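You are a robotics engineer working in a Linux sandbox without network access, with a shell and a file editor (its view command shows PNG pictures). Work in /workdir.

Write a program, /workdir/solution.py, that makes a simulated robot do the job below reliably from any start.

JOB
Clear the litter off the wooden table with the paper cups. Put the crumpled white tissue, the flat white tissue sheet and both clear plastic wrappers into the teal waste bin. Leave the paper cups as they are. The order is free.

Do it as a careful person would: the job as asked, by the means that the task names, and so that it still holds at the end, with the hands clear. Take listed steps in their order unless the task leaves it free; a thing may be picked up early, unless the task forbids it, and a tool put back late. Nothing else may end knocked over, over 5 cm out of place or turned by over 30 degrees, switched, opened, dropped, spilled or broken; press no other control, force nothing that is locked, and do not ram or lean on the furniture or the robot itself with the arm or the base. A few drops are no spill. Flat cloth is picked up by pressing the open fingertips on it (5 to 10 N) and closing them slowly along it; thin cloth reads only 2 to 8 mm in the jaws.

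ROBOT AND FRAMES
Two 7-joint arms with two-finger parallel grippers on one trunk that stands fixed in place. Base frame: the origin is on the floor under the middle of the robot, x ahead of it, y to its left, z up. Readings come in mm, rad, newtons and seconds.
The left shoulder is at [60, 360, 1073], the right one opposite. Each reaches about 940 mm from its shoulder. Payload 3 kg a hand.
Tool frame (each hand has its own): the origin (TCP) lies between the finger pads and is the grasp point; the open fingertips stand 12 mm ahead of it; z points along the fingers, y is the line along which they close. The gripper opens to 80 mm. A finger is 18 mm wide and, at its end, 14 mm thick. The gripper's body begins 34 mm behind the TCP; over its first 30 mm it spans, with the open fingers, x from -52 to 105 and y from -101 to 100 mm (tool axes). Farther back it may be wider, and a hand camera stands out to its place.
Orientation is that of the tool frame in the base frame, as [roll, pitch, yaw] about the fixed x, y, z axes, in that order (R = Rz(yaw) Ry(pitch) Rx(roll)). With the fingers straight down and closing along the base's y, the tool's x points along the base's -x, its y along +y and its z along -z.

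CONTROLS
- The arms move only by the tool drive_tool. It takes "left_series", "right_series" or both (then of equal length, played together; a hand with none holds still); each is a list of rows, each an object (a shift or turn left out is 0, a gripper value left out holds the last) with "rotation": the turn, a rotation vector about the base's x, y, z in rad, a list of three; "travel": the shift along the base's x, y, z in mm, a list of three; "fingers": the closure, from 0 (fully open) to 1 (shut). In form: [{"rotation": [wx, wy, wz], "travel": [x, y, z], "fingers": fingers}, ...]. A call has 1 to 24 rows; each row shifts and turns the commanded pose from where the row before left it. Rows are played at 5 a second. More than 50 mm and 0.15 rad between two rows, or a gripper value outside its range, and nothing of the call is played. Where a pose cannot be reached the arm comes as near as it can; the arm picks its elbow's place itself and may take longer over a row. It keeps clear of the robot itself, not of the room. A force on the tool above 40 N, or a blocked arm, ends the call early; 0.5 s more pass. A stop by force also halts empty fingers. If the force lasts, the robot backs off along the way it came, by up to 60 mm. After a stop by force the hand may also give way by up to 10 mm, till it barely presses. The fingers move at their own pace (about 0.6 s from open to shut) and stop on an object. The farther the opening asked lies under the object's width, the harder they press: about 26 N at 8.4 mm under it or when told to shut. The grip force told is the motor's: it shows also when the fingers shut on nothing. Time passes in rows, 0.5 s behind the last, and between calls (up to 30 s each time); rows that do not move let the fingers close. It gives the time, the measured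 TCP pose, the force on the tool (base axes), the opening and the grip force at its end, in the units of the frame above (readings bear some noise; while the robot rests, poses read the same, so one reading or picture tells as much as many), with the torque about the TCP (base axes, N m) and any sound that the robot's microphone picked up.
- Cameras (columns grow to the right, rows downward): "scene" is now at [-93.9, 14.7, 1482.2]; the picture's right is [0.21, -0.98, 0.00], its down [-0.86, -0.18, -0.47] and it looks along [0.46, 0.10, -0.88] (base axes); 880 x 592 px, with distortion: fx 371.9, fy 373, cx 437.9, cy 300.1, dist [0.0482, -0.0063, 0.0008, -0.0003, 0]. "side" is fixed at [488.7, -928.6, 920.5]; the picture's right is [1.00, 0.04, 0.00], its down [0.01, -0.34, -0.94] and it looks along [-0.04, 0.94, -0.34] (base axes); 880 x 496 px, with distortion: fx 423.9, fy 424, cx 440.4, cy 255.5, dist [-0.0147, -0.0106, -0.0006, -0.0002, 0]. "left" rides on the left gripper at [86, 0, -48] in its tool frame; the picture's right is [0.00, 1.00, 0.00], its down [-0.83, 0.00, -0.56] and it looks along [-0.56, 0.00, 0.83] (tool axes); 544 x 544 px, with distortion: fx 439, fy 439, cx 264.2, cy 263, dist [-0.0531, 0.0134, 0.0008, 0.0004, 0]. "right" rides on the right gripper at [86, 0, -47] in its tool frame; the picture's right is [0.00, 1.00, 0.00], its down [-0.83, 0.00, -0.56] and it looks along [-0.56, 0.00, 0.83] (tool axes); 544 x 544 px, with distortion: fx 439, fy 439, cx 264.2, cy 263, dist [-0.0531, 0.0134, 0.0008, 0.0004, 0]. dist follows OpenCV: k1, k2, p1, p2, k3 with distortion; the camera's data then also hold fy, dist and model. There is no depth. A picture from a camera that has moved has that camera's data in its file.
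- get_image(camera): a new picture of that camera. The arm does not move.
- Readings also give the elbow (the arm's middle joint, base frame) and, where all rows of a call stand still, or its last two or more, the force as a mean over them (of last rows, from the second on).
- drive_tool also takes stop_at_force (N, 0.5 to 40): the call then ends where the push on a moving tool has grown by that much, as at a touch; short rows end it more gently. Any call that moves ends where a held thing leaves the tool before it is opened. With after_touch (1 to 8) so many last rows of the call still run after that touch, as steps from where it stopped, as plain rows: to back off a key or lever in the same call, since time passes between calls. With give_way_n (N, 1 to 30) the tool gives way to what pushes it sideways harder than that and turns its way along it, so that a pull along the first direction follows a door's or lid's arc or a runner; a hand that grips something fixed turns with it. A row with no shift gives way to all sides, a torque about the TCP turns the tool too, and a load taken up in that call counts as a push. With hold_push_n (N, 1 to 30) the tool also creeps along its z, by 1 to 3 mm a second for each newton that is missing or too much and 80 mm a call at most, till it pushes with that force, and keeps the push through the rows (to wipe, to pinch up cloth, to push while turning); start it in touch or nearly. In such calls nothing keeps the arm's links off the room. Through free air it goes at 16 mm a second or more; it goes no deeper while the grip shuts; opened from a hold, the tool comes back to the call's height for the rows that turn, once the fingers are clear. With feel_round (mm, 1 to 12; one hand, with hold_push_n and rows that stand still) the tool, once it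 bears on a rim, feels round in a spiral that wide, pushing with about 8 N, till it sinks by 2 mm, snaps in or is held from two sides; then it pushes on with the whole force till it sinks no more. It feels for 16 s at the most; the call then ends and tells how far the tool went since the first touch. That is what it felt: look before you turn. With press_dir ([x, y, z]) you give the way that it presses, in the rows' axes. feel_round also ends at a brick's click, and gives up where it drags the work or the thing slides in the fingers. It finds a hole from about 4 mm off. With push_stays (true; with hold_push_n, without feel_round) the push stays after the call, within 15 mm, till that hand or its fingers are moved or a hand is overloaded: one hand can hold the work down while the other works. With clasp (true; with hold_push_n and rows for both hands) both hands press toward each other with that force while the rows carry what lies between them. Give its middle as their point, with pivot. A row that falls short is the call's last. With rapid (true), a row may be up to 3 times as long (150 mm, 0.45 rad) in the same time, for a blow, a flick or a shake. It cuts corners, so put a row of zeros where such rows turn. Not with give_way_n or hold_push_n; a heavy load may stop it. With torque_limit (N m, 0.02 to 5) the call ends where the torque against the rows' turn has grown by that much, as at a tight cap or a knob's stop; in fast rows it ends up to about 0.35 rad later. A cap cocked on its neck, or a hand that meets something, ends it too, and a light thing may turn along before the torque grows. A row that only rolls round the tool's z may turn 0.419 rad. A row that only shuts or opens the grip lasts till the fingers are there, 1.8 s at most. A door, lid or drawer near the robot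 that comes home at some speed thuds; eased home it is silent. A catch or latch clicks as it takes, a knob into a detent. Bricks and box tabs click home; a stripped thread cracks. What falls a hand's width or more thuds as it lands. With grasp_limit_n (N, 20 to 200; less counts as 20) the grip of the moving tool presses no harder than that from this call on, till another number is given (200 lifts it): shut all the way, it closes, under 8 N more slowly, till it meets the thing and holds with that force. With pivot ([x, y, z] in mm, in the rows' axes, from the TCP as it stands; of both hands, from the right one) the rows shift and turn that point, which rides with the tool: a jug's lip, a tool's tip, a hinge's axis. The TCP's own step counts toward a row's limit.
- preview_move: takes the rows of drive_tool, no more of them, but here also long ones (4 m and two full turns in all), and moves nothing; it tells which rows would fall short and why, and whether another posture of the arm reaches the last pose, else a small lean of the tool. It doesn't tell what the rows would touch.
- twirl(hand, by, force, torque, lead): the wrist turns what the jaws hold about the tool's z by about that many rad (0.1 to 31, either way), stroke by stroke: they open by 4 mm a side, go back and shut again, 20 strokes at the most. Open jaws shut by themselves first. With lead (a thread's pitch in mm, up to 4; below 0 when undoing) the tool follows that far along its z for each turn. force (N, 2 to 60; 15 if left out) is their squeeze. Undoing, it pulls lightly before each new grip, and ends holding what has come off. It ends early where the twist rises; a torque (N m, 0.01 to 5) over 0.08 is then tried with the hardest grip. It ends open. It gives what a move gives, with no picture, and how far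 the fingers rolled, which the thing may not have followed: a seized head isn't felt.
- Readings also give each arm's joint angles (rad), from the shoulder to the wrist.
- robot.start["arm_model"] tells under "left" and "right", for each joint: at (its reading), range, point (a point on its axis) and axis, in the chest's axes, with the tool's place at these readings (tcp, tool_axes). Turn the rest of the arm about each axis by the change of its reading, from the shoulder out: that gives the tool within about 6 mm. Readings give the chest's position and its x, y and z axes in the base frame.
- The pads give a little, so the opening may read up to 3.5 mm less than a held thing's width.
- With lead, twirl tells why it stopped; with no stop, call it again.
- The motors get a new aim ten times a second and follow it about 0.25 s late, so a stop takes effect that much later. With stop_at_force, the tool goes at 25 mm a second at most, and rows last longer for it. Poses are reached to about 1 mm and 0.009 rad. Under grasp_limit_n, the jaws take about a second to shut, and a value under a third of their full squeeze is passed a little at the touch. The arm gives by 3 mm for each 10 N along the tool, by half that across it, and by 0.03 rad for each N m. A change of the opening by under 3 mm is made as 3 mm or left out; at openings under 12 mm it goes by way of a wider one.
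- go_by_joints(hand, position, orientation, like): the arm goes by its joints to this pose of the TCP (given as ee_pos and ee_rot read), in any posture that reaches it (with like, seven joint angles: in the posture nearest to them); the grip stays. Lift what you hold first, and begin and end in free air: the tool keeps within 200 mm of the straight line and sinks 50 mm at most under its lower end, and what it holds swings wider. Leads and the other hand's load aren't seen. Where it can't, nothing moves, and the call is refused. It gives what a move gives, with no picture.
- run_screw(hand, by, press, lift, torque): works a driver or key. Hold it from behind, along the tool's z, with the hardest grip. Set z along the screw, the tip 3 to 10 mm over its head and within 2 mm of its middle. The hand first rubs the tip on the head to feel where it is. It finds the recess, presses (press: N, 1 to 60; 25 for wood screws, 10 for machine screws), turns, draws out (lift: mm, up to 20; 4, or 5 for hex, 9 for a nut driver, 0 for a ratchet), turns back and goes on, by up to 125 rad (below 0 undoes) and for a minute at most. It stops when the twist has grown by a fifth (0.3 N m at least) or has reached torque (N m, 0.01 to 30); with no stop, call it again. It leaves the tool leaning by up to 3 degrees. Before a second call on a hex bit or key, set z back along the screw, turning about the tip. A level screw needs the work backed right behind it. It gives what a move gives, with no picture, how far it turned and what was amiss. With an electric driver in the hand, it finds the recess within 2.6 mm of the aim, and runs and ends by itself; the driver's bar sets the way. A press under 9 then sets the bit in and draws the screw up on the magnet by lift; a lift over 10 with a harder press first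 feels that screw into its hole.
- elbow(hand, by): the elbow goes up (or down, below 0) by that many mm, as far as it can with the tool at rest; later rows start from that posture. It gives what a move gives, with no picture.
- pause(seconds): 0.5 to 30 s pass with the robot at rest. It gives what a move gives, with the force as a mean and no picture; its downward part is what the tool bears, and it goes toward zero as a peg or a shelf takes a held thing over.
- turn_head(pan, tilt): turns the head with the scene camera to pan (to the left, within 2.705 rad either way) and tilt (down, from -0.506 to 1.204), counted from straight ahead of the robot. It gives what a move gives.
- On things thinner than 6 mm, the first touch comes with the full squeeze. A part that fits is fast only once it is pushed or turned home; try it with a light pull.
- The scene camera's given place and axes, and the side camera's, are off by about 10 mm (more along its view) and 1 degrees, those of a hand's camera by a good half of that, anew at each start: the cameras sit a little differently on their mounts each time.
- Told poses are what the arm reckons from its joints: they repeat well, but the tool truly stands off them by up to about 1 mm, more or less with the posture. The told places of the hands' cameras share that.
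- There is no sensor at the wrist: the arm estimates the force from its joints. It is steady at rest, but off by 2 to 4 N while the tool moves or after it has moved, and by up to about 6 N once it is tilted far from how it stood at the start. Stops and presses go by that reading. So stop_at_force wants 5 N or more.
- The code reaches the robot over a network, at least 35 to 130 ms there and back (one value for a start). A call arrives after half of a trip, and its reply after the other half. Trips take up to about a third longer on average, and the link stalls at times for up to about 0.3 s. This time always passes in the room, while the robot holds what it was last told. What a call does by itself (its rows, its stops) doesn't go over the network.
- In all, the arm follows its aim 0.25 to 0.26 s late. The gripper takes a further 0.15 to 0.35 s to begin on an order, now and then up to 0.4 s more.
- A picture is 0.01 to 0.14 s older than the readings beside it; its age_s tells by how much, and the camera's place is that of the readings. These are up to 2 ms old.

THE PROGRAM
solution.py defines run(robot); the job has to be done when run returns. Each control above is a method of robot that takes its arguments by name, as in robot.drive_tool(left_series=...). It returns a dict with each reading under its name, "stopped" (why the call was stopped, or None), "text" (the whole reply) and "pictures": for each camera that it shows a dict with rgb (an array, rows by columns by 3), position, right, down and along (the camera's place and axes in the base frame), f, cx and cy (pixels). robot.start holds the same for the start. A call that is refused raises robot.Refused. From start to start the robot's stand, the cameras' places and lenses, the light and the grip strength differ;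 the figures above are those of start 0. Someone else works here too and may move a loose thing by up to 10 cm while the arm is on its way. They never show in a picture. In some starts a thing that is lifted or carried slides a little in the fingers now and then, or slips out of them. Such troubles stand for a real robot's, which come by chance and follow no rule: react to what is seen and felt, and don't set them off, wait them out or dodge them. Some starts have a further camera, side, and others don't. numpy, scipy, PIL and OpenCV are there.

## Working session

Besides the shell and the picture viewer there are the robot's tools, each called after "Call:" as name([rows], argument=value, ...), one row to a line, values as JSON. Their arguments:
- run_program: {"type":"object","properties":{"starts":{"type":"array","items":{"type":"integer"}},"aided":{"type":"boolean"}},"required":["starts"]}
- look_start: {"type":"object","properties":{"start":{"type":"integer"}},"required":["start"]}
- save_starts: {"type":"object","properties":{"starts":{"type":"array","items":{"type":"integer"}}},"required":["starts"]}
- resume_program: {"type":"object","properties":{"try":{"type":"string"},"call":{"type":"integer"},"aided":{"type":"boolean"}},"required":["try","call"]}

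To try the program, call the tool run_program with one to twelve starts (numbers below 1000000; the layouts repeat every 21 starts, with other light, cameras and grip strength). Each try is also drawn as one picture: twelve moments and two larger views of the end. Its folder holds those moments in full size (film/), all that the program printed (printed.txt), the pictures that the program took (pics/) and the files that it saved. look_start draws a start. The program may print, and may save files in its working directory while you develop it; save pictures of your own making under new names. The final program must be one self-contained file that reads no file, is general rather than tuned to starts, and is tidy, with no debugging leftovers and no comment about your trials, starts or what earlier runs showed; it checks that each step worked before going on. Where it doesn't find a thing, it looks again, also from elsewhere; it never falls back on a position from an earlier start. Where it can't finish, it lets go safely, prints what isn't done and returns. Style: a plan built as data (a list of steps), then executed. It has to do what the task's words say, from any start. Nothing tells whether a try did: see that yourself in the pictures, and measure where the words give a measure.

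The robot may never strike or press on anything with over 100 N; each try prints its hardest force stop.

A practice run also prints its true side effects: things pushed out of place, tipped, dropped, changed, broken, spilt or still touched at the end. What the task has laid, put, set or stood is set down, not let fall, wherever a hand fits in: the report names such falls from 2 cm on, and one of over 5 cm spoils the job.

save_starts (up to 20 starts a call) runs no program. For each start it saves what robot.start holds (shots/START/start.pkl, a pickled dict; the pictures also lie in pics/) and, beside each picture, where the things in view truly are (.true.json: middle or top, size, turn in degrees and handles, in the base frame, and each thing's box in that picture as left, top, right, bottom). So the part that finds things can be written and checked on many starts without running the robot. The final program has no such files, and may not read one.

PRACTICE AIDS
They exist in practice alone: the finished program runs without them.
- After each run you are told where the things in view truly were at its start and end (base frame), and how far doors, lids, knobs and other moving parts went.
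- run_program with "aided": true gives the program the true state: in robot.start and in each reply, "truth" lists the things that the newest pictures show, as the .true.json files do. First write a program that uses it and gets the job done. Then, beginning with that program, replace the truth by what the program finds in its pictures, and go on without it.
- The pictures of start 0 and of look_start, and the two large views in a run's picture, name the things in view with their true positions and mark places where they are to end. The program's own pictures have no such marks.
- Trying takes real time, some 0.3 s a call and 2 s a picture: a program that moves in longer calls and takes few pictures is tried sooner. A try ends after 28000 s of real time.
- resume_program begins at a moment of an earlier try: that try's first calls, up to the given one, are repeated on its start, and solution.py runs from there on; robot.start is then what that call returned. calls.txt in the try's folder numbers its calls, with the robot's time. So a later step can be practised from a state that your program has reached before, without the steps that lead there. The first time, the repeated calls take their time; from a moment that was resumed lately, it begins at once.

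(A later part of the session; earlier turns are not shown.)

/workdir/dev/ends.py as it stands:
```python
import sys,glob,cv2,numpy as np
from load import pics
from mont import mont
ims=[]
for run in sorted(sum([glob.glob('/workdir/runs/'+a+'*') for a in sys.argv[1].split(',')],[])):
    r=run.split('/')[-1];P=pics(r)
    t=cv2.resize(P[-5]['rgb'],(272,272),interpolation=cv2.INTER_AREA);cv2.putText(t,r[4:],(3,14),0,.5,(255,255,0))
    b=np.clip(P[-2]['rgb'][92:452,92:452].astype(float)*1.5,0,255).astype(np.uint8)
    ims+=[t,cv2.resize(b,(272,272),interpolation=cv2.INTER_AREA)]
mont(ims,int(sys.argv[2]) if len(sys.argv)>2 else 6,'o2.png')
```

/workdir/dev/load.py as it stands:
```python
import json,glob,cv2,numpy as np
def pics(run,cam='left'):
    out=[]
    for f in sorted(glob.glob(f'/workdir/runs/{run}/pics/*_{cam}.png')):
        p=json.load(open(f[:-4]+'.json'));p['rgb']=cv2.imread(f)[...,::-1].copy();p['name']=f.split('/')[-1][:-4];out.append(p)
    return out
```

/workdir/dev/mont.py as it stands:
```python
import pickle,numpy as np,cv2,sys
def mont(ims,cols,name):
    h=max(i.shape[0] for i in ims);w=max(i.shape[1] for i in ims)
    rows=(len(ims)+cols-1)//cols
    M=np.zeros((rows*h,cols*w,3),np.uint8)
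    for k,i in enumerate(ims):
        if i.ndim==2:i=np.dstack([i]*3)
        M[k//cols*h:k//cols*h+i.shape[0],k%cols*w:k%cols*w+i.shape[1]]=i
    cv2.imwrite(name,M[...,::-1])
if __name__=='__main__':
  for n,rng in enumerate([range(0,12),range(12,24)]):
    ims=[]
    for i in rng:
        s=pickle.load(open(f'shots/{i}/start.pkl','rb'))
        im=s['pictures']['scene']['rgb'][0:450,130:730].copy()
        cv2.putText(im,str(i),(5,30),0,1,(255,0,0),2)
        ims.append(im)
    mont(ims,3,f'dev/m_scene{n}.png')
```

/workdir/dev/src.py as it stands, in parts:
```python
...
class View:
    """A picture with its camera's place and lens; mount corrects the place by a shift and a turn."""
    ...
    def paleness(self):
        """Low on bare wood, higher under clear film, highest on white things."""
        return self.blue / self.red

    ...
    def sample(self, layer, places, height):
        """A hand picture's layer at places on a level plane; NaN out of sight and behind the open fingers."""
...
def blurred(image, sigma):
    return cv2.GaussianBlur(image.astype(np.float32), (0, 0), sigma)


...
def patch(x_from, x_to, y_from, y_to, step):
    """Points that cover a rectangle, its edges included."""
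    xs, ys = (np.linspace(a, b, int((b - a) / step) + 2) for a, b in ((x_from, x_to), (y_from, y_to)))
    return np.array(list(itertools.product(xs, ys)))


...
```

```bash
cd /workdir/dev; python summ.py 014; python ends.py 014 4; grep -n "FAULT\|MAP\|GRASP\|RIM" ../runs/014_start68/log.txt | cut -c1-220
```

```text
== 014_start58 CAL [-4.6 -0.3  1.8] [-0.16 -0.22  0.3 ] 707.1  [ 342, -173], .312, .138 maps 9 tz ['707.1']
  w [539. 212.] -0.52 64 <<carry>> T0.55 touch722.7 11.0/0 1.6/26
  w [486. 169.] -0.79 64 T0.44 touch722.7 11.0/0 2.0/6 rel[346, -173, 432]
  w [684. 223.] -1.31 64 <<move>> touch723.0 11.8/0 1.8/0 rel[617, 189, 738] F-0.03
  w [591. 209.] -1.31 64 T0.39 touch722.9 11.8/0 1.6/26 rel[345, -173, 432]
  t [532.  51.] -1.05 80.0 <<lift>> T1.26 touch723.0 STOP<the held thing left the to>z725 22.2/4 STOP<the held thing left the to>z725 8.0/7 10.8/5
  t [513.  55.] -1.57 80.0 T1.24 touch722.8 STOP<the held thing left the to>z726 34.2/5 14.6/20 STOP<the held thing left the to>z857 10.6/2 RIM-NONE rel[345, -173, 432]
  t [645. 142.] -1.05 60 <<bin>> T1.25 touch723.8 11.2/0 2.4/5 RIM-NONE rel[344, -172, 432]
== 014_start64 CAL [ 2.   0.4 -1.1] [-0.32  0.09 -0.43] 711.6  [ 345, -220], .330, .135 maps 10 tz ['710.6']
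  w [540. 167.] -0.52 64 <<carry>> T0.39 touch722.1 11.1/0 1.6/45
  w [484. 107.] -0.79 64 T0.49 touch722.3 12.0/0 1.9/5 rel[345, -223, 471]
  w [687. 176.] -1.31 64 <<move>> touch722.1 10.0/0 1.6/45 rel[680, 78, 741] F0.08
  w [678.  29.] -1.31 64 T0.61 touch722.3 11.6/0 1.8/3 RIM-NONE rel[344, -223, 451]
  t [525.  32.] -1.57 80.0 <<lift>> T1.07 touch722.4 STOP<the held thing left the to>z725 19.1/13
  t [522.  -7.] -0.26 80.0 T1.08 touch725.8 STOP<the held thing left the to>z731 33.8/6 rel[346, -223, 471]
  t [650.  96.] -1.05 60 <<move>> touch723.7 11.3/0 2.1/7 rel[687, 46, 741] F0.04
  t [690.  49.] -2.09 60 T1.07 touch724.1 11.1/1 2.9/4 2.2/46 rel[346, -223, 470]
== 014_start66 CAL [-3.1  2.8  3.9] [0.01 0.59 0.74] 707.7985  [ 392, -173], .317, .138 maps 9 tz ['708.7']
  w [590. 214.] -0.52 64 <<move>> touch722.7 12.0/0 1.7/40 rel[674, 193, 739] F-0.04
  w [735. 226.] -1.31 64 T0.61 touch722.5 12.6/0 1.4/39 rel[392, -172, 437]
  w [649. 221.] -1.05 64 <<move>> touch722.6 11.8/0 1.7/0 rel[694, 188, 739] F0.05
  w [687. 208.] -1.31 64 T0.61 touch722.5 11.8/0 2.0/2 rel[393, -171, 438]
  t [573.  81.] -1.57 80.0 <<lift>> T1.19 touch722.2 STOP<the held thing left the to>z725 19.6/12 rel[572, 82, 858]
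  t [573.  41.] -1.05 80.0 T1.2 touch722.5 STOP<the held thing left the to>z725 18.5/7 20.7/5 rel[393, -172, 438]
  t [695. 144.] -1.05 60 <<bin>> T1.22 touch723.6 12.3/0 2.0/40 RIM-NONE rel[395, -173, 438]
== 014_start68 CAL [-0.3  2.6 -3.6] [-0.36 -0.17  0.36] 714.7  [ 345, -173], .335, .139 maps 20 tz ['714.7']
  w [684. 235.] -1.31 64 <<carry>> T1.01 touch721.8 14.1/0 1.7/32
  w [505. 182.] -0.26 64 T0.67 touch722.9 13.0/0 1.7/32 RIM-NONE rel[346, -172, 436]
  t [518.  53.] -2.36 80.0 <<lift>> T1.72 touch722.4 22.3/10
  t [512.  65.] 0.52 80.0 T1.71 touch722.1 STOP<the held thing left the to>z725 33.6/5 RIM-NONE rel[346, -172, 435]
  t [647. 144.] -1.05 60 <<lift>> T1.74 touch723.6 11.5/0 2.3/4
  t [655. 152.] -2.09 60 T1.74 touch723.7 11.5/0 2.9/6 RIM-NONE RIM-NONE RIM-NONE rel[346, -174, 433]
17:MAP [576. 136.] 714.7212245899542 [('t', [650.0, 149.0], 3, 12575), ('t', [528.0, 70.0], 24, 5751), ('w', [684.0, 229.0], 0, 1410)]
24:RIM Rim(middle=array([ 345.32152721, -173.34614419]), height=np.float64(335.17426325149165), radius=np.float64(139.09064859824537))
36:MAP [576. 136.] 714.7212245899542 [('t', [650.0, 149.0], 0, 12456), ('t', [528.0, 71.0], 27, 5886), ('w', [687.0, 227.0], 0, 1676)]
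38:GRASP wrapper [684. 235.] -1.31 64
39:FAULT ('wrapper', 0) carry
64:MAP [607. 149.] 714.7212245899542 [('t', [590.0, 137.0], 0, 22743), ('w', [507.0, 183.0], 0, 438), ('w', [589.0, 208.0], 0, 301)]
66:GRASP wrapper [505. 182.] -0.26 64
67:FAULT ('wrapper', 0) None
78:RIM Rim(middle=array([ 345.83746878, -172.201879  ]), height=np.float64(328.7926842138965), radius=np.float64(139.09064859824537))
84:RIM None
99:MAP [548. 173.] 714.7212245899542 [('t', [645.0, 142.0], 0, 11592), ('t', [528.0, 69.0], 24, 5841)]
110:MAP [538. 106.] 714.7212245899542 [('t', [646.0, 143.0], 0, 11517), ('t', [529.0, 71.0], 24, 5805)]
121:MAP [595. -21.] 714.7212245899542 [('t', [646.0, 143.0], 3, 11484), ('t', [528.0, 74.0], 24, 5836)]
133:MAP [736. 110.] 714.7212245899542 [('t', [645.0, 143.0], 0, 11463), ('t', [525.0, 73.0], 24, 5796)]
143:MAP [544. 309.] 714.7212245899542 [('t', [524.0, 86.0], 27, 3489)]
153:MAP [379. 133.] 714.7212245899542 [('t', [521.0, 95.0], 27, 1995)]
165:MAP [521.  95.] 714.7212245899542 [('t', [646.0, 142.0], 3, 11540), ('t', [529.0, 71.0], 24, 5800)]
167:GRASP tissue [518.  53.] -2.36 80.0
168:FAULT ('tissue', 0) lift
193:MAP [587. 107.] 714.7212245899542 [('t', [646.0, 143.0], 0, 11538), ('t', [529.0, 79.0], 24, 5737)]
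195:GRASP tissue [512.  65.] 0.52 80.0
196:FAULT ('tissue', 0) None
207:RIM Rim(middle=array([ 346.127078, -172.379466]), height=np.float64(328.7654603254751), radius=np.float64(139.09064859824537))
213:RIM None
227:MAP [587. 111.] 714.7212245899542 [('t', [646.0, 143.0], 3, 11538)]
229:GRASP tissue [647. 144.] -1.05 60
230:FAULT ('tissue', 1) lift
254:MAP [646. 143.] 714.7212245899542 [('t', [654.0, 151.0], 3, 6903)]
256:GRASP tissue [655. 152.] -2.09 60
257:FAULT ('tissue', 1) None
268:RIM None
273:RIM None
279:RIM Rim(middle=array([ 346.06674208, -174.97201471]), height=np.float64(333.2197677525401), radius=np.float64(140.23618135897124))
285:RIM None
299:MAP [576. 136.] 714.7212245899542 []
304:RIM Rim(middle=array([ 346.78316113, -173.62047791]), height=np.float64(335.4461859314277), radius=np.float64(138.42309850735717))
310:RIM Rim(middle=array([ 347.12613587, -173.52824045]), height=np.float64(335.5745326610948), radius=np.float64(138.3423537877139))
320:MAP [654. 151.] 714.7212245899542 []
329:MAP [576. 136.] 714.7212245899542 []
338:MAP [595. -21.] 714.7212245899542 []
348:MAP [736. 110.] 714.7212245899542 []
357:MAP [544. 309.] 714.7212245899542 []
366:MAP [379. 133.] 714.7212245899542 []
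372:RIM Rim(middle=array([ 346.44975512, -173.57207629]), height=np.float64(336.69030323693954), radius=np.float64(138.2920148525489))
378:RIM Rim(middle=array([ 346.8223535 , -173.34677139]), height=np.float64(336.76008762568136), radius=np.float64(138.37472799657132))
```

View /workdir/runs/014_start68/film.png

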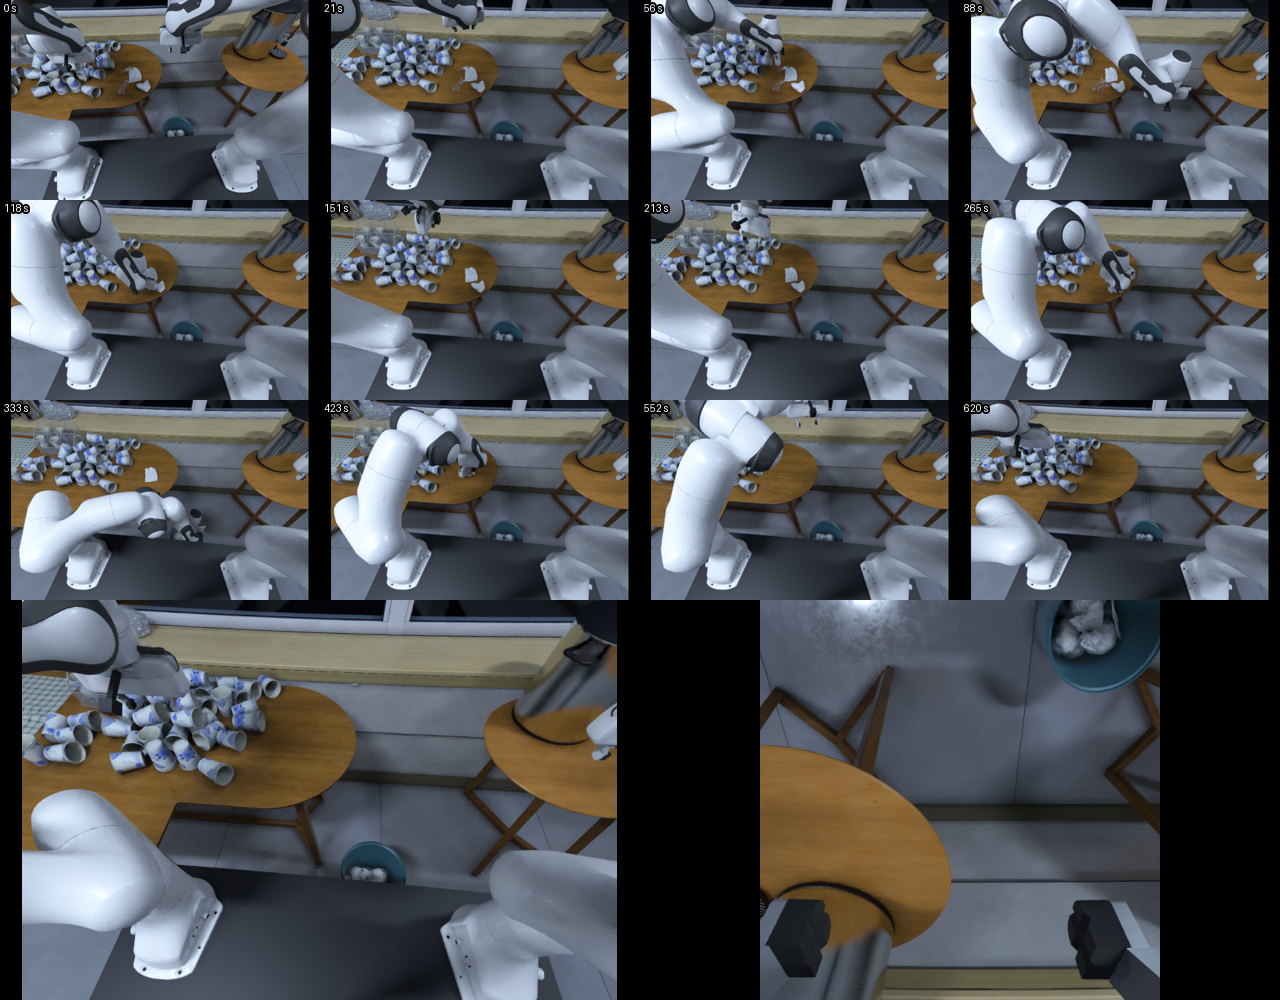

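```bash
cd /workdir/dev; cat showg.py load.py mont.py; python showg.py 014_start68 3; python - <<'E'
from load import pics
from mont import mont
import cv2
P=pics('014_start68');print(len(P),[p.get('name') for p in P[:12]])
L=[p for p in P if p['rgb'].shape[0]==544]
mont([L[i]['rgb'] for i in (6,7,8,9,-2,-1)],3,'o3.png')
E
```

```text
import sys,glob,pickle,numpy as np,cv2,src as S
from mont import mont
ims=[]
for f in sorted(sum([glob.glob('/workdir/runs/'+a+'*/g*.pkl') for a in sys.argv[1].split(',')],[])):
    d=pickle.load(open(f,'rb'));g=np.nan_to_num(np.clip(d['level'].astype(float)*160+40,0,255)).astype(np.uint8)
    im=np.dstack([g]*3);im[d['room']]=im[d['room']]//2+np.array([110,0,0],np.uint8);im[d['unsure']]=(im[d['unsure']]*.6).astype(np.uint8)
    def out(m,c): cv2.drawContours(im,cv2.findContours(m.astype(np.uint8),cv2.RETR_LIST,cv2.CHAIN_APPROX_NONE)[0],-1,c,1)
    out(d['top'],(255,160,0))
    for k,fl,c in d['pieces']: out(c,(0,255,255) if k=='wrapper' else (0,255,0) if fl else (0,80,255))
    pl,yaw,op=d['grasp'];ax=S.pointing(yaw).as_matrix()[:2,:2].T;h=op/2
    for k,(a,b,c,e) in enumerate([(-9,9,h,h+14),(-9,9,-h-14,-h)]+list(S.HAND_OUTLINE)):
        q=(pl+np.array([[a,c],[a,e],[b,e],[b,c]])@ax-d['corner'])/S.CELL
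        cv2.polylines(im,[np.round(q[:,::-1]).astype(np.int32)],True,(255,255,0) if k<2 else (120,120,0),1)
    im=im[::-1,::-1][80:400,80:400].copy();cv2.putText(im,f[-14:-4],(2,12),0,.45,(255,255,255));ims.append(im)
mont(ims,int(sys.argv[2]),'o.png')
import json,glob,cv2,numpy as np
def pics(run,cam='left'):
    out=[]
    for f in sorted(glob.glob(f'/workdir/runs/{run}/pics/*_{cam}.png')):
        p=json.load(open(f[:-4]+'.json'));p['rgb']=cv2.imread(f)[...,::-1].copy();p['name']=f.split('/')[-1][:-4];out.append(p)
    return out
import pickle,numpy as np,cv2,sys
def mont(ims,cols,name):
    h=max(i.shape[0] for i in ims);w=max(i.shape[1] for i in ims)
    rows=(len(ims)+cols-1)//cols
    M=np.zeros((rows*h,cols*w,3),np.uint8)
    for k,i in enumerate(ims):
        if i.ndim==2:i=np.dstack([i]*3)
        M[k//cols*h:k//cols*h+i.shape[0],k%cols*w:k%cols*w+i.shape[1]]=i
    cv2.imwrite(name,M[...,::-1])
if __name__=='__main__':
  for n,rng in enumerate([range(0,12),range(12,24)]):
    ims=[]
    for i in rng:
        s=pickle.load(open(f'shots/{i}/start.pkl','rb'))
        im=s['pictures']['scene']['rgb'][0:450,130:730].copy()
        cv2.putText(im,str(i),(5,30),0,1,(255,0,0),2)
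        ims.append(im)
    mont(ims,3,f'dev/m_scene{n}.png')
107 ['000_left', '010_left', '014_left', '017_left', '021_left', '028_left', '032_left', '035_left', '039_left', '042_left', '046_left', '051_left']
```

View /workdir/dev/o3.png

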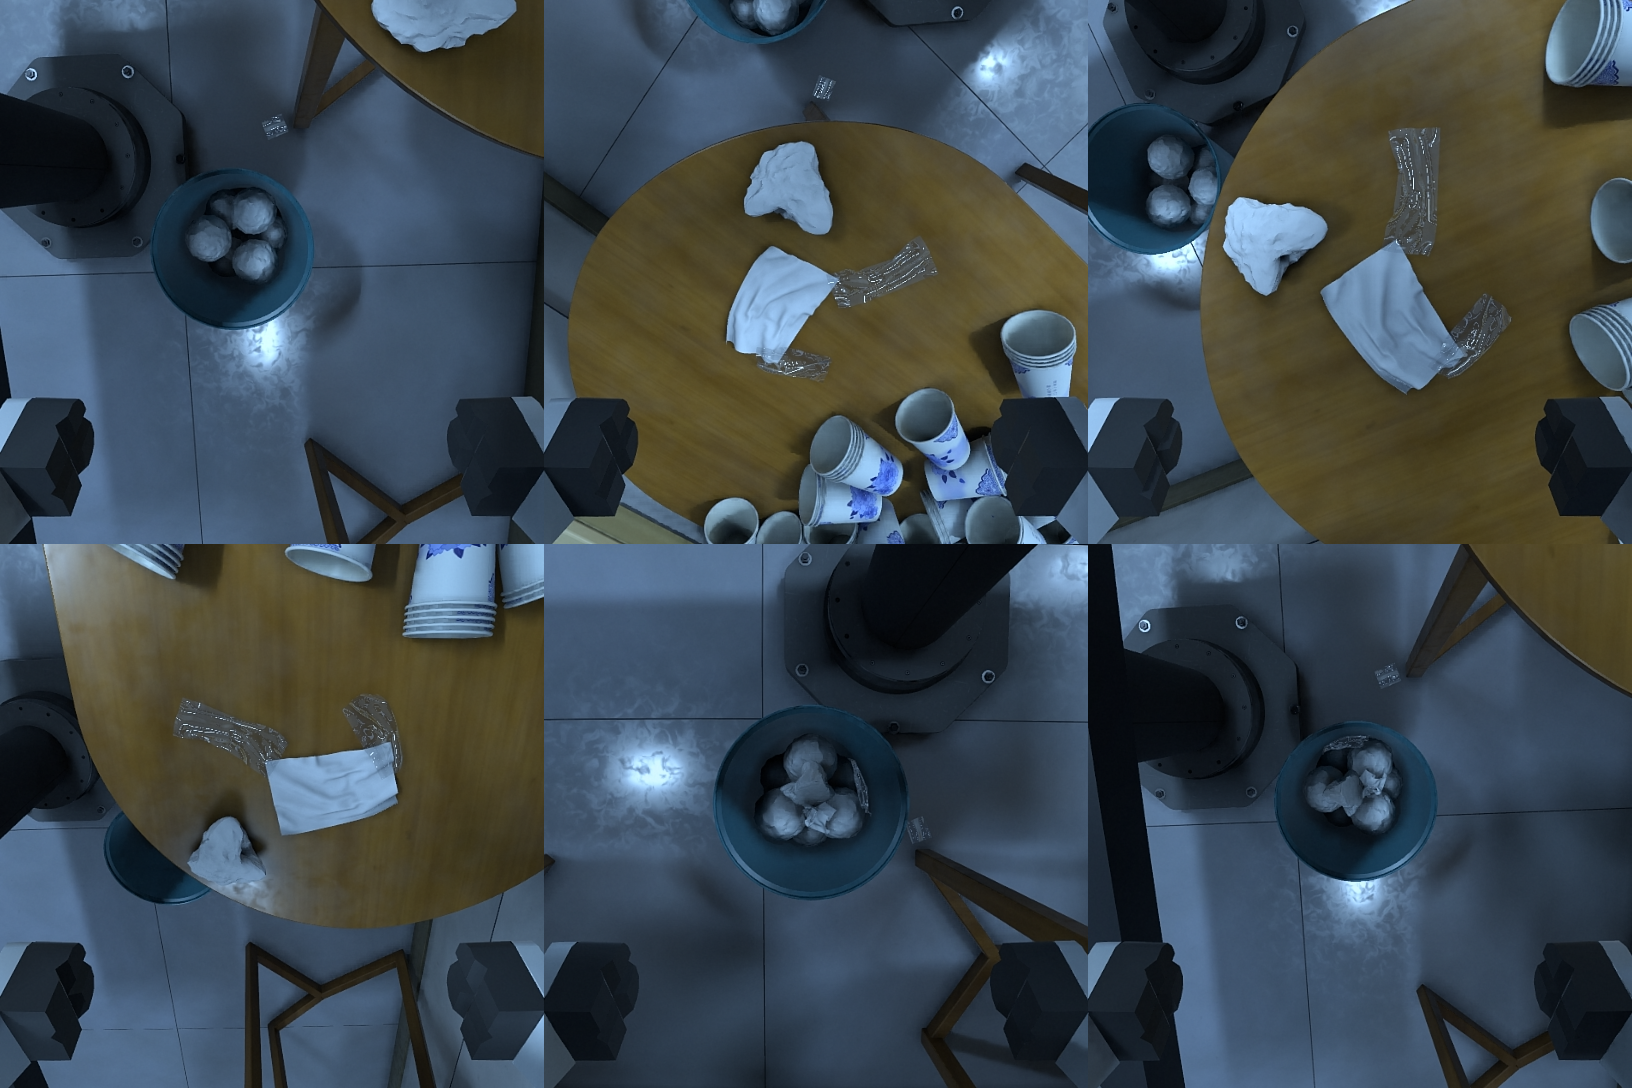

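View /workdir/dev/o.png

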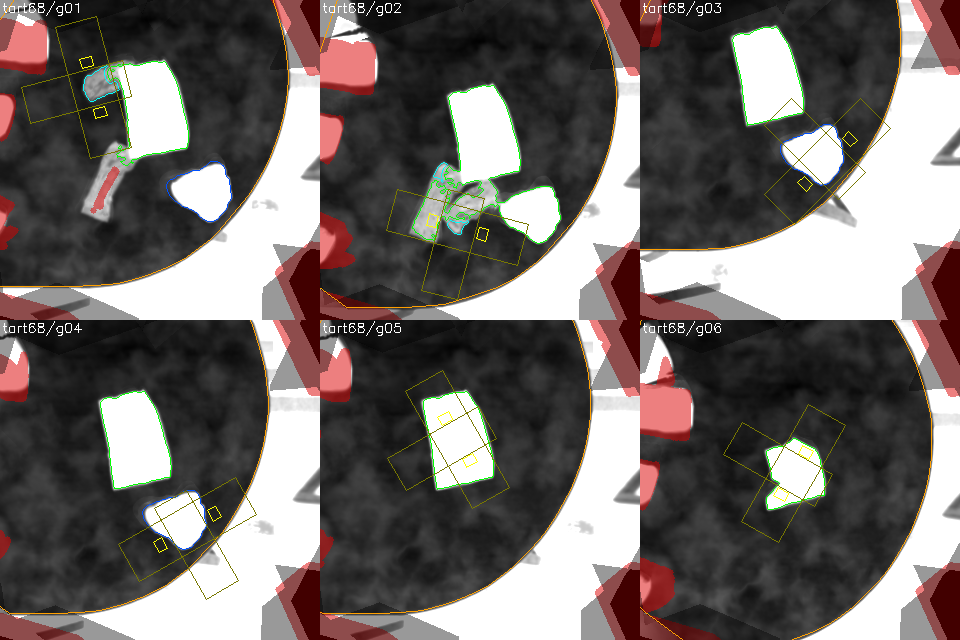

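Call:
save_starts(starts=[200,201,202,203,204,205,206,207,208,209,210,211,212,213,214,215,216,217,218,219])

```text
shots/200: start.pkl, pics/000_scene.true.json, pics/000_right.true.json, pics/000_left.true.json, pics/000_side.true.json
shots/201: start.pkl, pics/000_scene.true.json, pics/000_right.true.json, pics/000_left.true.json, pics/000_side.true.json
shots/202: start.pkl, pics/000_scene.true.json, pics/000_right.true.json, pics/000_left.true.json, pics/000_side.true.json
shots/203: start.pkl, pics/000_scene.true.json, pics/000_right.true.json, pics/000_left.true.json, pics/000_side.true.json
shots/204: start.pkl, pics/000_scene.true.json, pics/000_right.true.json, pics/000_left.true.json, pics/000_side.true.json
shots/205: start.pkl, pics/000_scene.true.json, pics/000_right.true.json, pics/000_left.true.json, pics/000_side.true.json
shots/206: start.pkl, pics/000_scene.true.json, pics/000_right.true.json, pics/000_left.true.json, pics/000_side.true.json
shots/207: start.pkl, pics/000_scene.true.json, pics/000_right.true.json, pics/000_left.true.json, pics/000_side.true.json
shots/208: start.pkl, pics/000_scene.true.json, pics/000_right.true.json, pics/000_left.true.json, pics/000_side.true.json
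shots/209: start.pkl, pics/000_scene.true.json, pics/000_right.true.json, pics/000_left.true.json, pics/000_side.true.json
shots/210: start.pkl, pics/000_scene.true.json, pics/000_right.true.json, pics/000_left.true.json, pics/000_side.true.json
shots/211: start.pkl, pics/000_scene.true.json, pics/000_right.true.json, pics/000_left.true.json, pics/000_side.true.json
shots/212: start.pkl, pics/000_scene.true.json, pics/000_right.true.json, pics/000_left.true.json, pics/000_side.true.json
shots/213: start.pkl, pics/000_scene.true.json, pics/000_right.true.json, pics/000_left.true.json, pics/000_side.true.json
shots/214: start.pkl, pics/000_scene.true.json, pics/000_right.true.json, pics/000_left.true.json, pics/000_side.true.json
shots/215: start.pkl, pics/000_scene.true.json, pics/000_right.true.json, pics/000_left.true.json, pics/000_side.true.json
shots/216: start.pkl, pics/000_scene.true.json, pics/000_right.true.json, pics/000_left.true.json, pics/000_side.true.json
shots/217: start.pkl, pics/000_scene.true.json, pics/000_right.true.json, pics/000_left.true.json, pics/000_side.true.json
shots/218: start.pkl, pics/000_scene.true.json, pics/000_right.true.json, pics/000_left.true.json, pics/000_side.true.json
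shots/219: start.pkl, pics/000_scene.true.json, pics/000_right.true.json, pics/000_left.true.json, pics/000_side.true.json
```

```bash
cd /workdir/dev; cat t3.py replay.py off.py; ls ../shots | wc -l; ls ../shots/0 ../shots/0/pics; ls ../runs | cut -c1-3 | sort | uniq -c
```

```text
from replay import *
from off import draw
from mont import mont
from multiprocessing import Pool
def f(run):
    o=[]
    for k,(V,c,z,t) in enumerate(surveys(run)):
        T=S.TableMap(V,c,z)
        W=[np.array(x[1][:2]) for x in t if x[0]=='cl' and x[1][2]>600];TT=[np.array(x[1][:2]) for x in t if x[0]!='cl']
        d=lambda p,q:np.linalg.norm(T.places[p.cells]-q,axis=1).min()
        miss=[w.tolist() for w in W if not any(p.kind=='wrapper' and d(p,w)<25 for p in T.pieces)]+[('T',w.tolist()) for w in TT if not any(p.kind=='tissue' and d(p,w)<5 for p in T.pieces)]
        false=[(p.kind,p.middle.round().tolist(),int(p.cells.sum()*2.25)) for p in T.pieces if not any(d(p,w)<(45 if p.kind=='wrapper' else 5) for w in (W if p.kind=='wrapper' else TT))]
        o.append((run,k,miss,false,draw(T)[90:390,90:390] if miss or false else None))
    return o
if __name__=='__main__':
    R=sum(Pool(6).map(f,[f'011_start{s}' for s in (47,50,51,52,53,54)]),[])
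    bad=[r for r in R if r[4] is not None];print(len(R),len(bad))
    for r in bad: print(*r[:4])
    if bad: mont([r[4] for r in bad][:12],6,'o.png')
import re,numpy as np,src as S
from load import pics
def surveys(run):
    """exp1 runs: start, 4 calib views, then per cycle 4 views + 1 extra + optional hover"""
    P=pics(run)[1:];m,_=S.calibrate(P[:4]);P=P[4:]
    maps=[l for l in open(f'/workdir/runs/{run}/log.txt') if l.startswith('MAP')][1:]
    truth=[eval(l.split('TRUE')[1]) for l in open(f'/workdir/runs/{run}/exp.txt') if l.startswith('SEEN')]
    for k,l in enumerate(maps):
        c=np.array(re.search(r'\[(.*?)\]',l)[1].split(),float);z=float(l.split('] ')[1].split()[0])
        yield [S.View(p,m) for p in P[6*k:6*k+4]],c,z,truth[k]
import sys,time,numpy as np,cv2
from load import pics
from mont import mont
import src as S
def draw(T,grasps=()):
    v=T.views
    im=np.zeros(T.top.shape+(3,),np.uint8)
    lv=T.level(T.section(2)[0]);g=np.nan_to_num(np.clip(lv*160+40,0,255)).astype(np.uint8)
    im[:]=g[...,None];im[T.room==0]=im[T.room==0]//2+np.array([110,0,0],np.uint8);im[T.print]=(255,0,255)
    im[T.unsure]=(im[T.unsure]*.6).astype(np.uint8)
    def out(m,c): cv2.drawContours(im,cv2.findContours(m.astype(np.uint8),cv2.RETR_LIST,cv2.CHAIN_APPROX_NONE)[0],-1,c,1)
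    out(T.top,(255,160,0))
    for p in T.pieces: out(p.cells,(0,255,255) if p.kind=='wrapper' else (0,255,0) if p.flat else (0,80,255))
    for G in grasps:
        ax=S.pointing(G.yaw).as_matrix()[:2,:2].T;h=G.grip.opening/2
        for k,(a,b,c,d) in enumerate([(-9,9,h,h+14),(-9,9,-h-14,-h)]+list(S.HAND_OUTLINE)):
            q=(G.place+np.array([[a,c],[a,d],[b,d],[b,c]])@ax-T.corner)/S.CELL
            if k<2 or G.piece.kind=='wrapper': cv2.polylines(im,[np.round(q[:,::-1]).astype(np.int32)],True,(255,255,0) if k<2 else (120,120,0),1)
    return im[::-1,::-1].copy()
if __name__=='__main__':
  ims=[]
  for s in [11,12,13,14,15,16,22,24]:
    P=pics(f'008_start{s}');t=time.time()
    lit,spots=S.table_spots(S.View(pics(f'008_start{s}','scene')[1]),730)
    m,h=S.calibrate(P[1:5]);V=[S.View(p,m) for p in P[1:5]]
    R=S.TableMap(V,lit,h);z,a=S.sharpest_height(V,R.places[S.shrunk(R.bare,8)][::4],h+np.arange(-20,12))
    t1=time.time();T=S.TableMap(V,lit,z);t2=time.time()
    G=[(S.ranked_grasps(T,p)+[None])[0] for p in T.pieces];t3=time.time()
    rim=S.fit_rim([S.View(p,m) for p in P[5:7]])
    print(s,lit.round(),len(spots),'z',round(h,1),round(z,1),round(a,2),np.round(T.wood_and_white,2),[(p.kind[0],p.middle.round().tolist(),int(p.height),int(p.cells.sum()*2.25)) for p in T.pieces],rim and (rim.middle.round(),round(rim.height),round(rim.radius)),np.round([t1-t,t2-t1,t3-t2],1))
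    ims.append(draw(T,[g for g in G if g]))
  mont(ims,4,'o.png')
60
../shots/0:
pics
start.pkl

../shots/0/pics:
000_left.json
000_left.png
000_left.true.json
000_right.json
000_right.png
000_right.true.json
000_scene.json
000_scene.png
000_scene.true.json
000_side.json
000_side.png
000_side.true.json
      1 003
      1 004
     12 005
      2 006
      8 007
      8 008
      3 009
      6 010
      6 011
      6 012
      3 013
      4 014
```

```bash
cd /workdir/dev; cat > cast.py <<'E'
import pickle,glob,numpy as np,cv2,src as S,sys
def stats(p):
    v=S.View(p);pal=v.paleness()
    rgb=np.dstack([v.red,v.green,v.blue])
    t=cv2.threshold(np.clip(np.log(pal)*80+128,0,255).astype(np.uint8),0,255,cv2.THRESH_OTSU)[0];t=np.exp((t-128)/80)
    wood=pal<t;pale=~wood&(v.red>np.percentile(v.red[~wood],80))
    w=np.median(rgb[wood],0);q=np.median(rgb[pale],0)
    return w,q,np.median(pal[wood]),np.median(pal[pale]),np.median((v.green/v.red)[pale]),t
if __name__=='__main__':
  for cam in('left','scene'):
    R=[]
    for d in glob.glob('/workdir/shots/*'):
        s=pickle.load(open(d+'/start.pkl','rb'));R.append((int(d.split('/')[-1]),*stats(s['pictures'][cam])))
    R.sort(key=lambda r:r[4]);print(cam,len(R))
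    for r in R[:4]+R[len(R)//2:len(R)//2+1]+R[-6:]: print(r[0],r[1].round(),r[2].round(),np.round(r[3:],2))
    R.sort(key=lambda r:r[2][1]);print(' by brightness')
    for r in R[:3]+R[-3:]: print(r[0],r[1].round(),r[2].round(),np.round(r[3:],2))
  from load import pics
  print(68,stats(pics('014_start68')[0]),stats(pics('014_start68','scene')[0]))
E
python cast.py
```

```text
left 60
214 [82. 61. 33.] [165. 168. 173.] [0.39 1.07 1.05 0.65]
215 [134.  99.  55.] [225. 237. 254.] [0.41 1.07 1.05 0.66]
11 [124.  90.  50.] [211. 222. 247.] [0.4  1.11 1.05 0.67]
207 [100.  70.  37.] [161. 166. 181.] [0.37 1.11 1.04 0.63]
17 [71. 53. 27.] [125. 139. 152.] [0.38 1.2  1.11 0.65]
35 [92. 72. 41.] [162. 184. 209.] [0.44 1.27 1.14 0.73]
218 [68. 53. 29.] [135. 151. 173.] [0.43 1.27 1.14 0.73]
21 [107.  83.  46.] [157. 177. 205.] [0.44 1.29 1.13 0.75]
203 [87. 69. 40.] [168. 193. 223.] [0.45 1.3  1.15 0.75]
204 [85. 66. 38.] [141. 159. 187.] [0.45 1.31 1.13 0.77]
18 [83. 67. 38.] [153. 177. 206.] [0.46 1.31 1.16 0.77]
 by brightness
17 [71. 53. 27.] [125. 139. 152.] [0.38 1.2  1.11 0.65]
218 [68. 53. 29.] [135. 151. 173.] [0.43 1.27 1.14 0.73]
209 [78. 58. 31.] [140. 153. 170.] [0.4  1.21 1.09 0.7 ]
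11 [124.  90.  50.] [211. 222. 247.] [0.4  1.11 1.05 0.67]
13 [118.  89.  52.] [215. 232. 256.] [0.44 1.13 1.08 0.72]
215 [134.  99.  55.] [225. 237. 254.] [0.41 1.07 1.05 0.66]
scene 60
10 [140. 107.  62.] [233. 252. 257.] [0.44 1.04 1.03 0.73]
208 [122.  87.  49.] [239. 238. 248.] [0.38 1.04 1.   0.66]
33 [133.  93.  49.] [201. 202. 217.] [0.37 1.05 1.   0.64]
5 [110.  77.  39.] [180. 179. 192.] [0.36 1.06 1.   0.62]
210 [104.  78.  41.] [188. 202. 223.] [0.4  1.17 1.07 0.7 ]
3 [120.  90.  50.] [193. 208. 240.] [0.42 1.23 1.08 0.73]
217 [104.  80.  46.] [159. 174. 200.] [0.43 1.24 1.09 0.75]
2 [118.  91.  53.] [176. 193. 222.] [0.45 1.24 1.1  0.77]
12 [97. 76. 42.] [170. 190. 216.] [0.43 1.25 1.12 0.75]
32 [112.  87.  51.] [182. 202. 233.] [0.45 1.26 1.1  0.77]
35 [103.  81.  44.] [154. 172. 196.] [0.44 1.28 1.13 0.76]
 by brightness
207 [98. 74. 39.] [146. 155. 169.] [0.4  1.18 1.08 0.7 ]
218 [94. 68. 37.] [155. 159. 176.] [0.39 1.14 1.04 0.67]
203 [91. 69. 38.] [151. 163. 184.] [0.42 1.21 1.08 0.73]
208 [122.  87.  49.] [239. 238. 248.] [0.38 1.04 1.   0.66]
211 [113.  89.  50.] [217. 240. 257.] [0.44 1.15 1.1  0.74]
10 [140. 107.  62.] [233. 252. 257.] [0.44 1.04 1.03 0.73]
68 (array([72.51934 , 65.65776 , 40.805264], dtype=float32), array([134.08368, 174.0165 , 211.48969], dtype=float32), np.float32(0.5565414), np.float32(1.5677418), np.float32(1.298771), np.float64(0.951229424500714)) (array([93.522644, 70.46828 , 37.94638 ], dtype=float32), array([142.16278, 153.36894, 170.74792], dtype=float32), np.float32(0.40359855), np.float32(1.1967692), np.float32(1.0803096), np.float64(0.695934313678642))
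```

```bash
cd /workdir/dev; cat > cast2.py <<'E'
import pickle,glob,numpy as np,cv2,src as S,sys
from load import pics
def row(P):
    o=[]
    for p in P:
        a=p['rgb'].reshape(-1,3).astype(float)+1
        o+=[np.median(a[:,2]/a[:,0]),np.median(a[:,1]/a[:,0]),np.median(a[:,1])]
    return o
R=[];N=[]
for d in sorted(glob.glob('/workdir/shots/*')):
    s=pickle.load(open(d+'/start.pkl','rb'));P=s['pictures']
    R.append(row([P[c] for c in('scene','right','left')])+(row([P['side']]) if 'side' in P else [np.nan]*3));N.append(int(d.split('/')[-1]))
seen=set(N)
for d in sorted(glob.glob('/workdir/runs/*')):
    r=d.split('/')[-1];n=int(r.split('start')[1])
    if n in seen: continue
    try:
        P=[pics(r,c)[0] for c in('scene','right','left')];sd=pics(r,'side')
    except IndexError: continue
    R.append(row(P)+(row(sd[:1]) if sd else [np.nan]*3));N.append(n);seen.add(n)
R=np.array(R);print(len(R))
np.set_printoptions(linewidth=200,precision=2,suppress=True)
for k,c in enumerate(('scene','right','left','side')):
    for j,q in enumerate(('b/r','g/r','lum')):
        v=R[:,3*k+j];ok=np.isfinite(v);i=np.argsort(v[ok]);n=np.array(N)[ok]
        print(c,q,'med',np.round(np.nanmedian(v),2),'low',v[ok][i[:4]],n[i[:4]],'high',v[ok][i[-4:]],n[i[-4:]])
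E
python cast2.py; cat ../runs/014_start68/pics/000_left.json | head -c 900
```

```text
83
scene b/r med 1.22 low [1.08 1.09 1.11 1.11] [ 5 33 16 17] high [1.31 1.31 1.31 1.32] [ 32 215  35  43]
scene g/r med 1.08 low [1.   1.   1.01 1.04] [  5  33 208 202] high [1.12 1.12 1.14 1.16] [215  12  35  43]
scene lum med 102.0 low [79. 81. 85. 86.] [ 68  22 207  39] high [125. 129. 136. 138.] [ 40  52  10 215]
right b/r med 1.17 low [0.96 1.05 1.05 1.06] [ 59  38  17 210] high [1.26 1.26 1.28 1.39] [27 23 26  6]
right g/r med 1.06 low [0.92 0.98 0.99 1.  ] [ 59  38  47 201] high [1.11 1.11 1.13 1.19] [27 18 26  6]
right lum med 82.0 low [65. 69. 71. 72.] [200 201  57  17] high [106. 106. 108. 108.] [ 37  11 215 219]
left b/r med 0.67 low [0.41 0.42 0.42 0.43] [ 37  24  29 207] high [1.14 1.17 1.19 1.26] [218  21  14  68]
left g/r med 0.84 low [0.72 0.73 0.73 0.74] [207  24  29  37] high [1.06 1.07 1.08 1.16] [ 21 202  14  68]
left lum med 76.0 low [56. 58. 62. 64.] [ 17  49 217 209] high [100. 101. 106. 111.] [ 42  38  13 215]
side b/r med 1.2 low [1.07 1.08 1.09 1.1 ] [ 49 202   5  24] high [1.31 1.32 1.33 1.4 ] [ 58  54 200  13]
side g/r med 1.07 low [0.99 0.99 1.   1.01] [ 49   5 202  24] high [1.13 1.14 1.14 1.17] [ 46 200  58  13]
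side lum med 89.0 low [66. 69. 74. 74.] [19 16 30 49] high [119. 133. 140. 145.] [ 31 219   1  26]
{"position": [420.4, 399.7, 994.4], "right": [0.0001, 1.0, -0.0005], "down": [0.8263, 0.0002, 0.5632], "along": [0.5632, -0.0006, -0.8263], "f": 439.0, "cx": 264.2, "cy": 263.0, "fy": 439.0, "dist": [-0.0531, 0.0134, 0.0008, 0.0004, 0], "model": "radial", "age_s": 0.052}
```

```bash
cd /workdir/dev; cp src.py src_v13.py; cat > cast3.py <<'E'
import glob,numpy as np,cv2,src_v13 as S,re,pickle
from load import pics
from multiprocessing import Pool
def white_of(pictures,q=95):
    colours = np.concatenate([S.blurred(p["rgb"], 1.2)[::3, ::3].reshape(-1, 3) for p in pictures]) + 3
    colours=colours[colours.max(1)<250]
    return np.median(colours[colours[:,2]>np.percentile(colours[:,2],q)],0)
def f(r):
    P=pics(r)[1:5];n=int(r.split('start')[1])
    L=open(f'/workdir/runs/{r}/log.txt').read()
    m=[l for l in L.split('\n') if l.startswith('MAP')][0]
    t=[np.array(x[1]) for x in eval(m[m.index('[(') :]) if x[0]=='t' and x[2]<12]
    if not t: return None
    V=[S.View(p) for p in P];pl=t[0]+S.patch(-20,20,-20,20,2)
    c=np.array([[np.nanmedian(v.sample(l,pl,712)) for l in(v.red,v.green,v.blue)] for v in V])
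    pl=t[0]+np.array([-20,-110])+S.patch(-10,10,-10,10,2)
    w=white_of(P);ws=white_of(pics(r,'scene')[1:2])
    wd=np.nanmin([np.nanmedian(v.sample(v.paleness(),pl,712)) for v in V])
    return r,w.round(),np.round([w[2]/w[0],w[1]/w[0]],2),'tissue b/r rel',np.round(c[:,2]/c[:,0]/(w[2]/w[0]),2),'lum',np.round(c[:,1]/w[1],2),'wood',round(wd/(w[2]/w[0]),2),'scene',ws.round(),np.round(ws[2]/ws[0],2)
if __name__=='__main__':
    runs=[d.split('/')[-1] for d in sorted(glob.glob('/workdir/runs/*')) if d.split('/')[-1][:3]>='009']
    for o in Pool(6).map(f,runs):
        if o: print(*o)
E
python cast3.py 2>&1 | tail -32
```

```text
/workdir/dev/cast3.py:18: RuntimeWarning: All-NaN slice encountered
  wd=np.nanmin([np.nanmedian(v.sample(v.paleness(),pl,712)) for v in V])
/workdir/dev/cast3.py:18: RuntimeWarning: All-NaN slice encountered
  wd=np.nanmin([np.nanmedian(v.sample(v.paleness(),pl,712)) for v in V])
009_start40 [181. 188. 211.] [1.16 1.04] tissue b/r rel [ nan  nan 0.99 0.99] lum [ nan  nan 1.1  0.92] wood 0.32 scene [193. 208. 233.] 1.21
009_start42 [186. 207. 228.] [1.23 1.12] tissue b/r rel [ nan  nan 0.95 1.02] lum [ nan  nan 1.1  0.88] wood 0.35 scene [194. 211. 234.] 1.2
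009_start43 [170. 172. 185.] [1.09 1.01] tissue b/r rel [ nan  nan 0.98 0.99] lum [ nan  nan 0.92 0.88] wood 0.32 scene [161. 188. 213.] 1.32
010_start44 [181. 198. 219.] [1.21 1.1 ] tissue b/r rel [0.99 1.   0.99 0.99] lum [1.06 0.88 0.97 0.96] wood 0.33 scene [201. 212. 226.] 1.12
010_start45 [176. 191. 210.] [1.19 1.08] tissue b/r rel [0.98 1.   0.99 0.99] lum [1.07 0.77 0.98 0.76] wood 0.33 scene [189. 199. 214.] 1.13
010_start46 [157. 172. 199.] [1.27 1.1 ] tissue b/r rel [0.99 1.   0.99 0.99] lum [0.98 0.81 1.05 0.88] wood 0.33 scene [176. 189. 213.] 1.21
010_start47 [139. 152. 174.] [1.25 1.1 ] tissue b/r rel [0.99 0.99 0.99 0.99] lum [1.02 0.83 0.99 0.83] wood 0.33 scene [166. 176. 197.] 1.18
010_start48 [146. 154. 170.] [1.17 1.06] tissue b/r rel [1.   1.01 1.01 1.01] lum [1.02 0.9  1.09 0.94] wood 0.33 scene [168. 185. 208.] 1.24
010_start49 [129. 141. 156.] [1.21 1.09] tissue b/r rel [1.01 1.03 1.   1.02] lum [0.9  0.65 0.91 0.86] wood 0.32 scene [189. 196. 214.] 1.13
011_start47 [139. 152. 174.] [1.25 1.1 ] tissue b/r rel [0.99 0.99 0.99 0.99] lum [1.01 0.83 0.99 0.84] wood 0.33 scene [166. 176. 197.] 1.19
011_start50 [174. 184. 205.] [1.18 1.06] tissue b/r rel [0.99 1.   1.   1.  ] lum [0.99 1.   0.97 0.98] wood 0.33 scene [191. 198. 220.] 1.15
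011_start51 [159. 171. 192.] [1.21 1.07] tissue b/r rel [0.96 0.96 0.97 0.96] lum [0.83 0.74 1.02 0.89] wood 0.31 scene [168. 188. 211.] 1.26
011_start52 [185. 197. 221.] [1.19 1.06] tissue b/r rel [0.98 1.01 1.   1.01] lum [1.18 1.06 1.06 0.98] wood 0.34 scene [197. 214. 239.] 1.21
011_start53 [169. 186. 208.] [1.23 1.1 ] tissue b/r rel [0.99 1.   0.99 0.99] lum [1.06 0.83 0.99 0.93] wood 0.34 scene [168. 185. 207.] 1.23
011_start54 [165. 181. 208.] [1.26 1.09] tissue b/r rel [1.01 1.01 1.01 1.01] lum [0.99 0.89 0.95 0.79] wood 0.35 scene [177. 196. 224.] 1.26
012_start55 [164. 184. 209.] [1.27 1.12] tissue b/r rel [1.   1.01 1.   1.  ] lum [0.96 0.9  1.04 0.97] wood 0.34 scene [175. 190. 206.] 1.18
012_start56 [169. 185. 214.] [1.26 1.1 ] tissue b/r rel [0.99 0.99 0.99 0.99] lum [0.92 0.85 1.03 0.95] wood 0.33 scene [176. 191. 217.] 1.24
012_start57 [164. 178. 203.] [1.24 1.08] tissue b/r rel [0.98 0.99 0.99 0.99] lum [1.08 0.9  0.94 0.92] wood 0.33 scene [175. 190. 216.] 1.23
012_start58 [159. 183. 213.] [1.34 1.15] tissue b/r rel [0.98 1.01 0.98 0.98] lum [1.04 0.76 0.91 0.91] wood 0.33 scene [179. 190. 206.] 1.16
012_start59 [155. 165. 184.] [1.19 1.07] tissue b/r rel [1.   1.01 1.01 1.01] lum [1.03 0.88 1.04 0.9 ] wood 0.33 scene [186. 194. 213.] 1.14
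012_start63 [181. 193. 215.] [1.19 1.07] tissue b/r rel [0.99 0.98 0.99 0.99] lum [1.17 0.87 0.96 0.97] wood 0.34 scene [180. 194. 221.] 1.23
013_start51 [159. 171. 192.] [1.21 1.07] tissue b/r rel [0.96 0.96 0.97 0.96] lum [0.83 0.75 1.02 0.9 ] wood 0.31 scene [168. 188. 212.] 1.26
013_start53 [169. 186. 208.] [1.23 1.1 ] tissue b/r rel [0.99 1.   0.99 0.99] lum [1.05 0.83 0.99 0.93] wood 0.33 scene [168. 185. 206.] 1.23
013_start58 [159. 183. 213.] [1.34 1.15] tissue b/r rel [0.98 1.01 0.98 0.99] lum [1.04 0.76 0.91 0.91] wood 0.33 scene [179. 190. 206.] 1.16
014_start58 [159. 182. 212.] [1.33 1.15] tissue b/r rel [0.98 1.01 0.98 0.99] lum [1.04 0.76 0.91 0.91] wood 0.33 scene [179. 190. 207.] 1.16
014_start64 [187. 201. 221.] [1.18 1.07] tissue b/r rel [1. 1. 1. 1.] lum [0.95 0.85 0.99 1.04] wood 0.34 scene [197. 207. 219.] 1.11
014_start66 [152. 169. 198.] [1.3  1.11] tissue b/r rel [0.98 0.99 0.98 0.98] lum [1.08 0.86 0.97 0.89] wood 0.33 scene [184. 198. 223.] 1.21
014_start68 [124. 159. 195.] [1.57 1.28] tissue b/r rel [1.   1.02 1.   1.  ] lum [1.04 0.86 0.99 0.98] wood 0.35 scene [158. 173. 194.] 1.23
```

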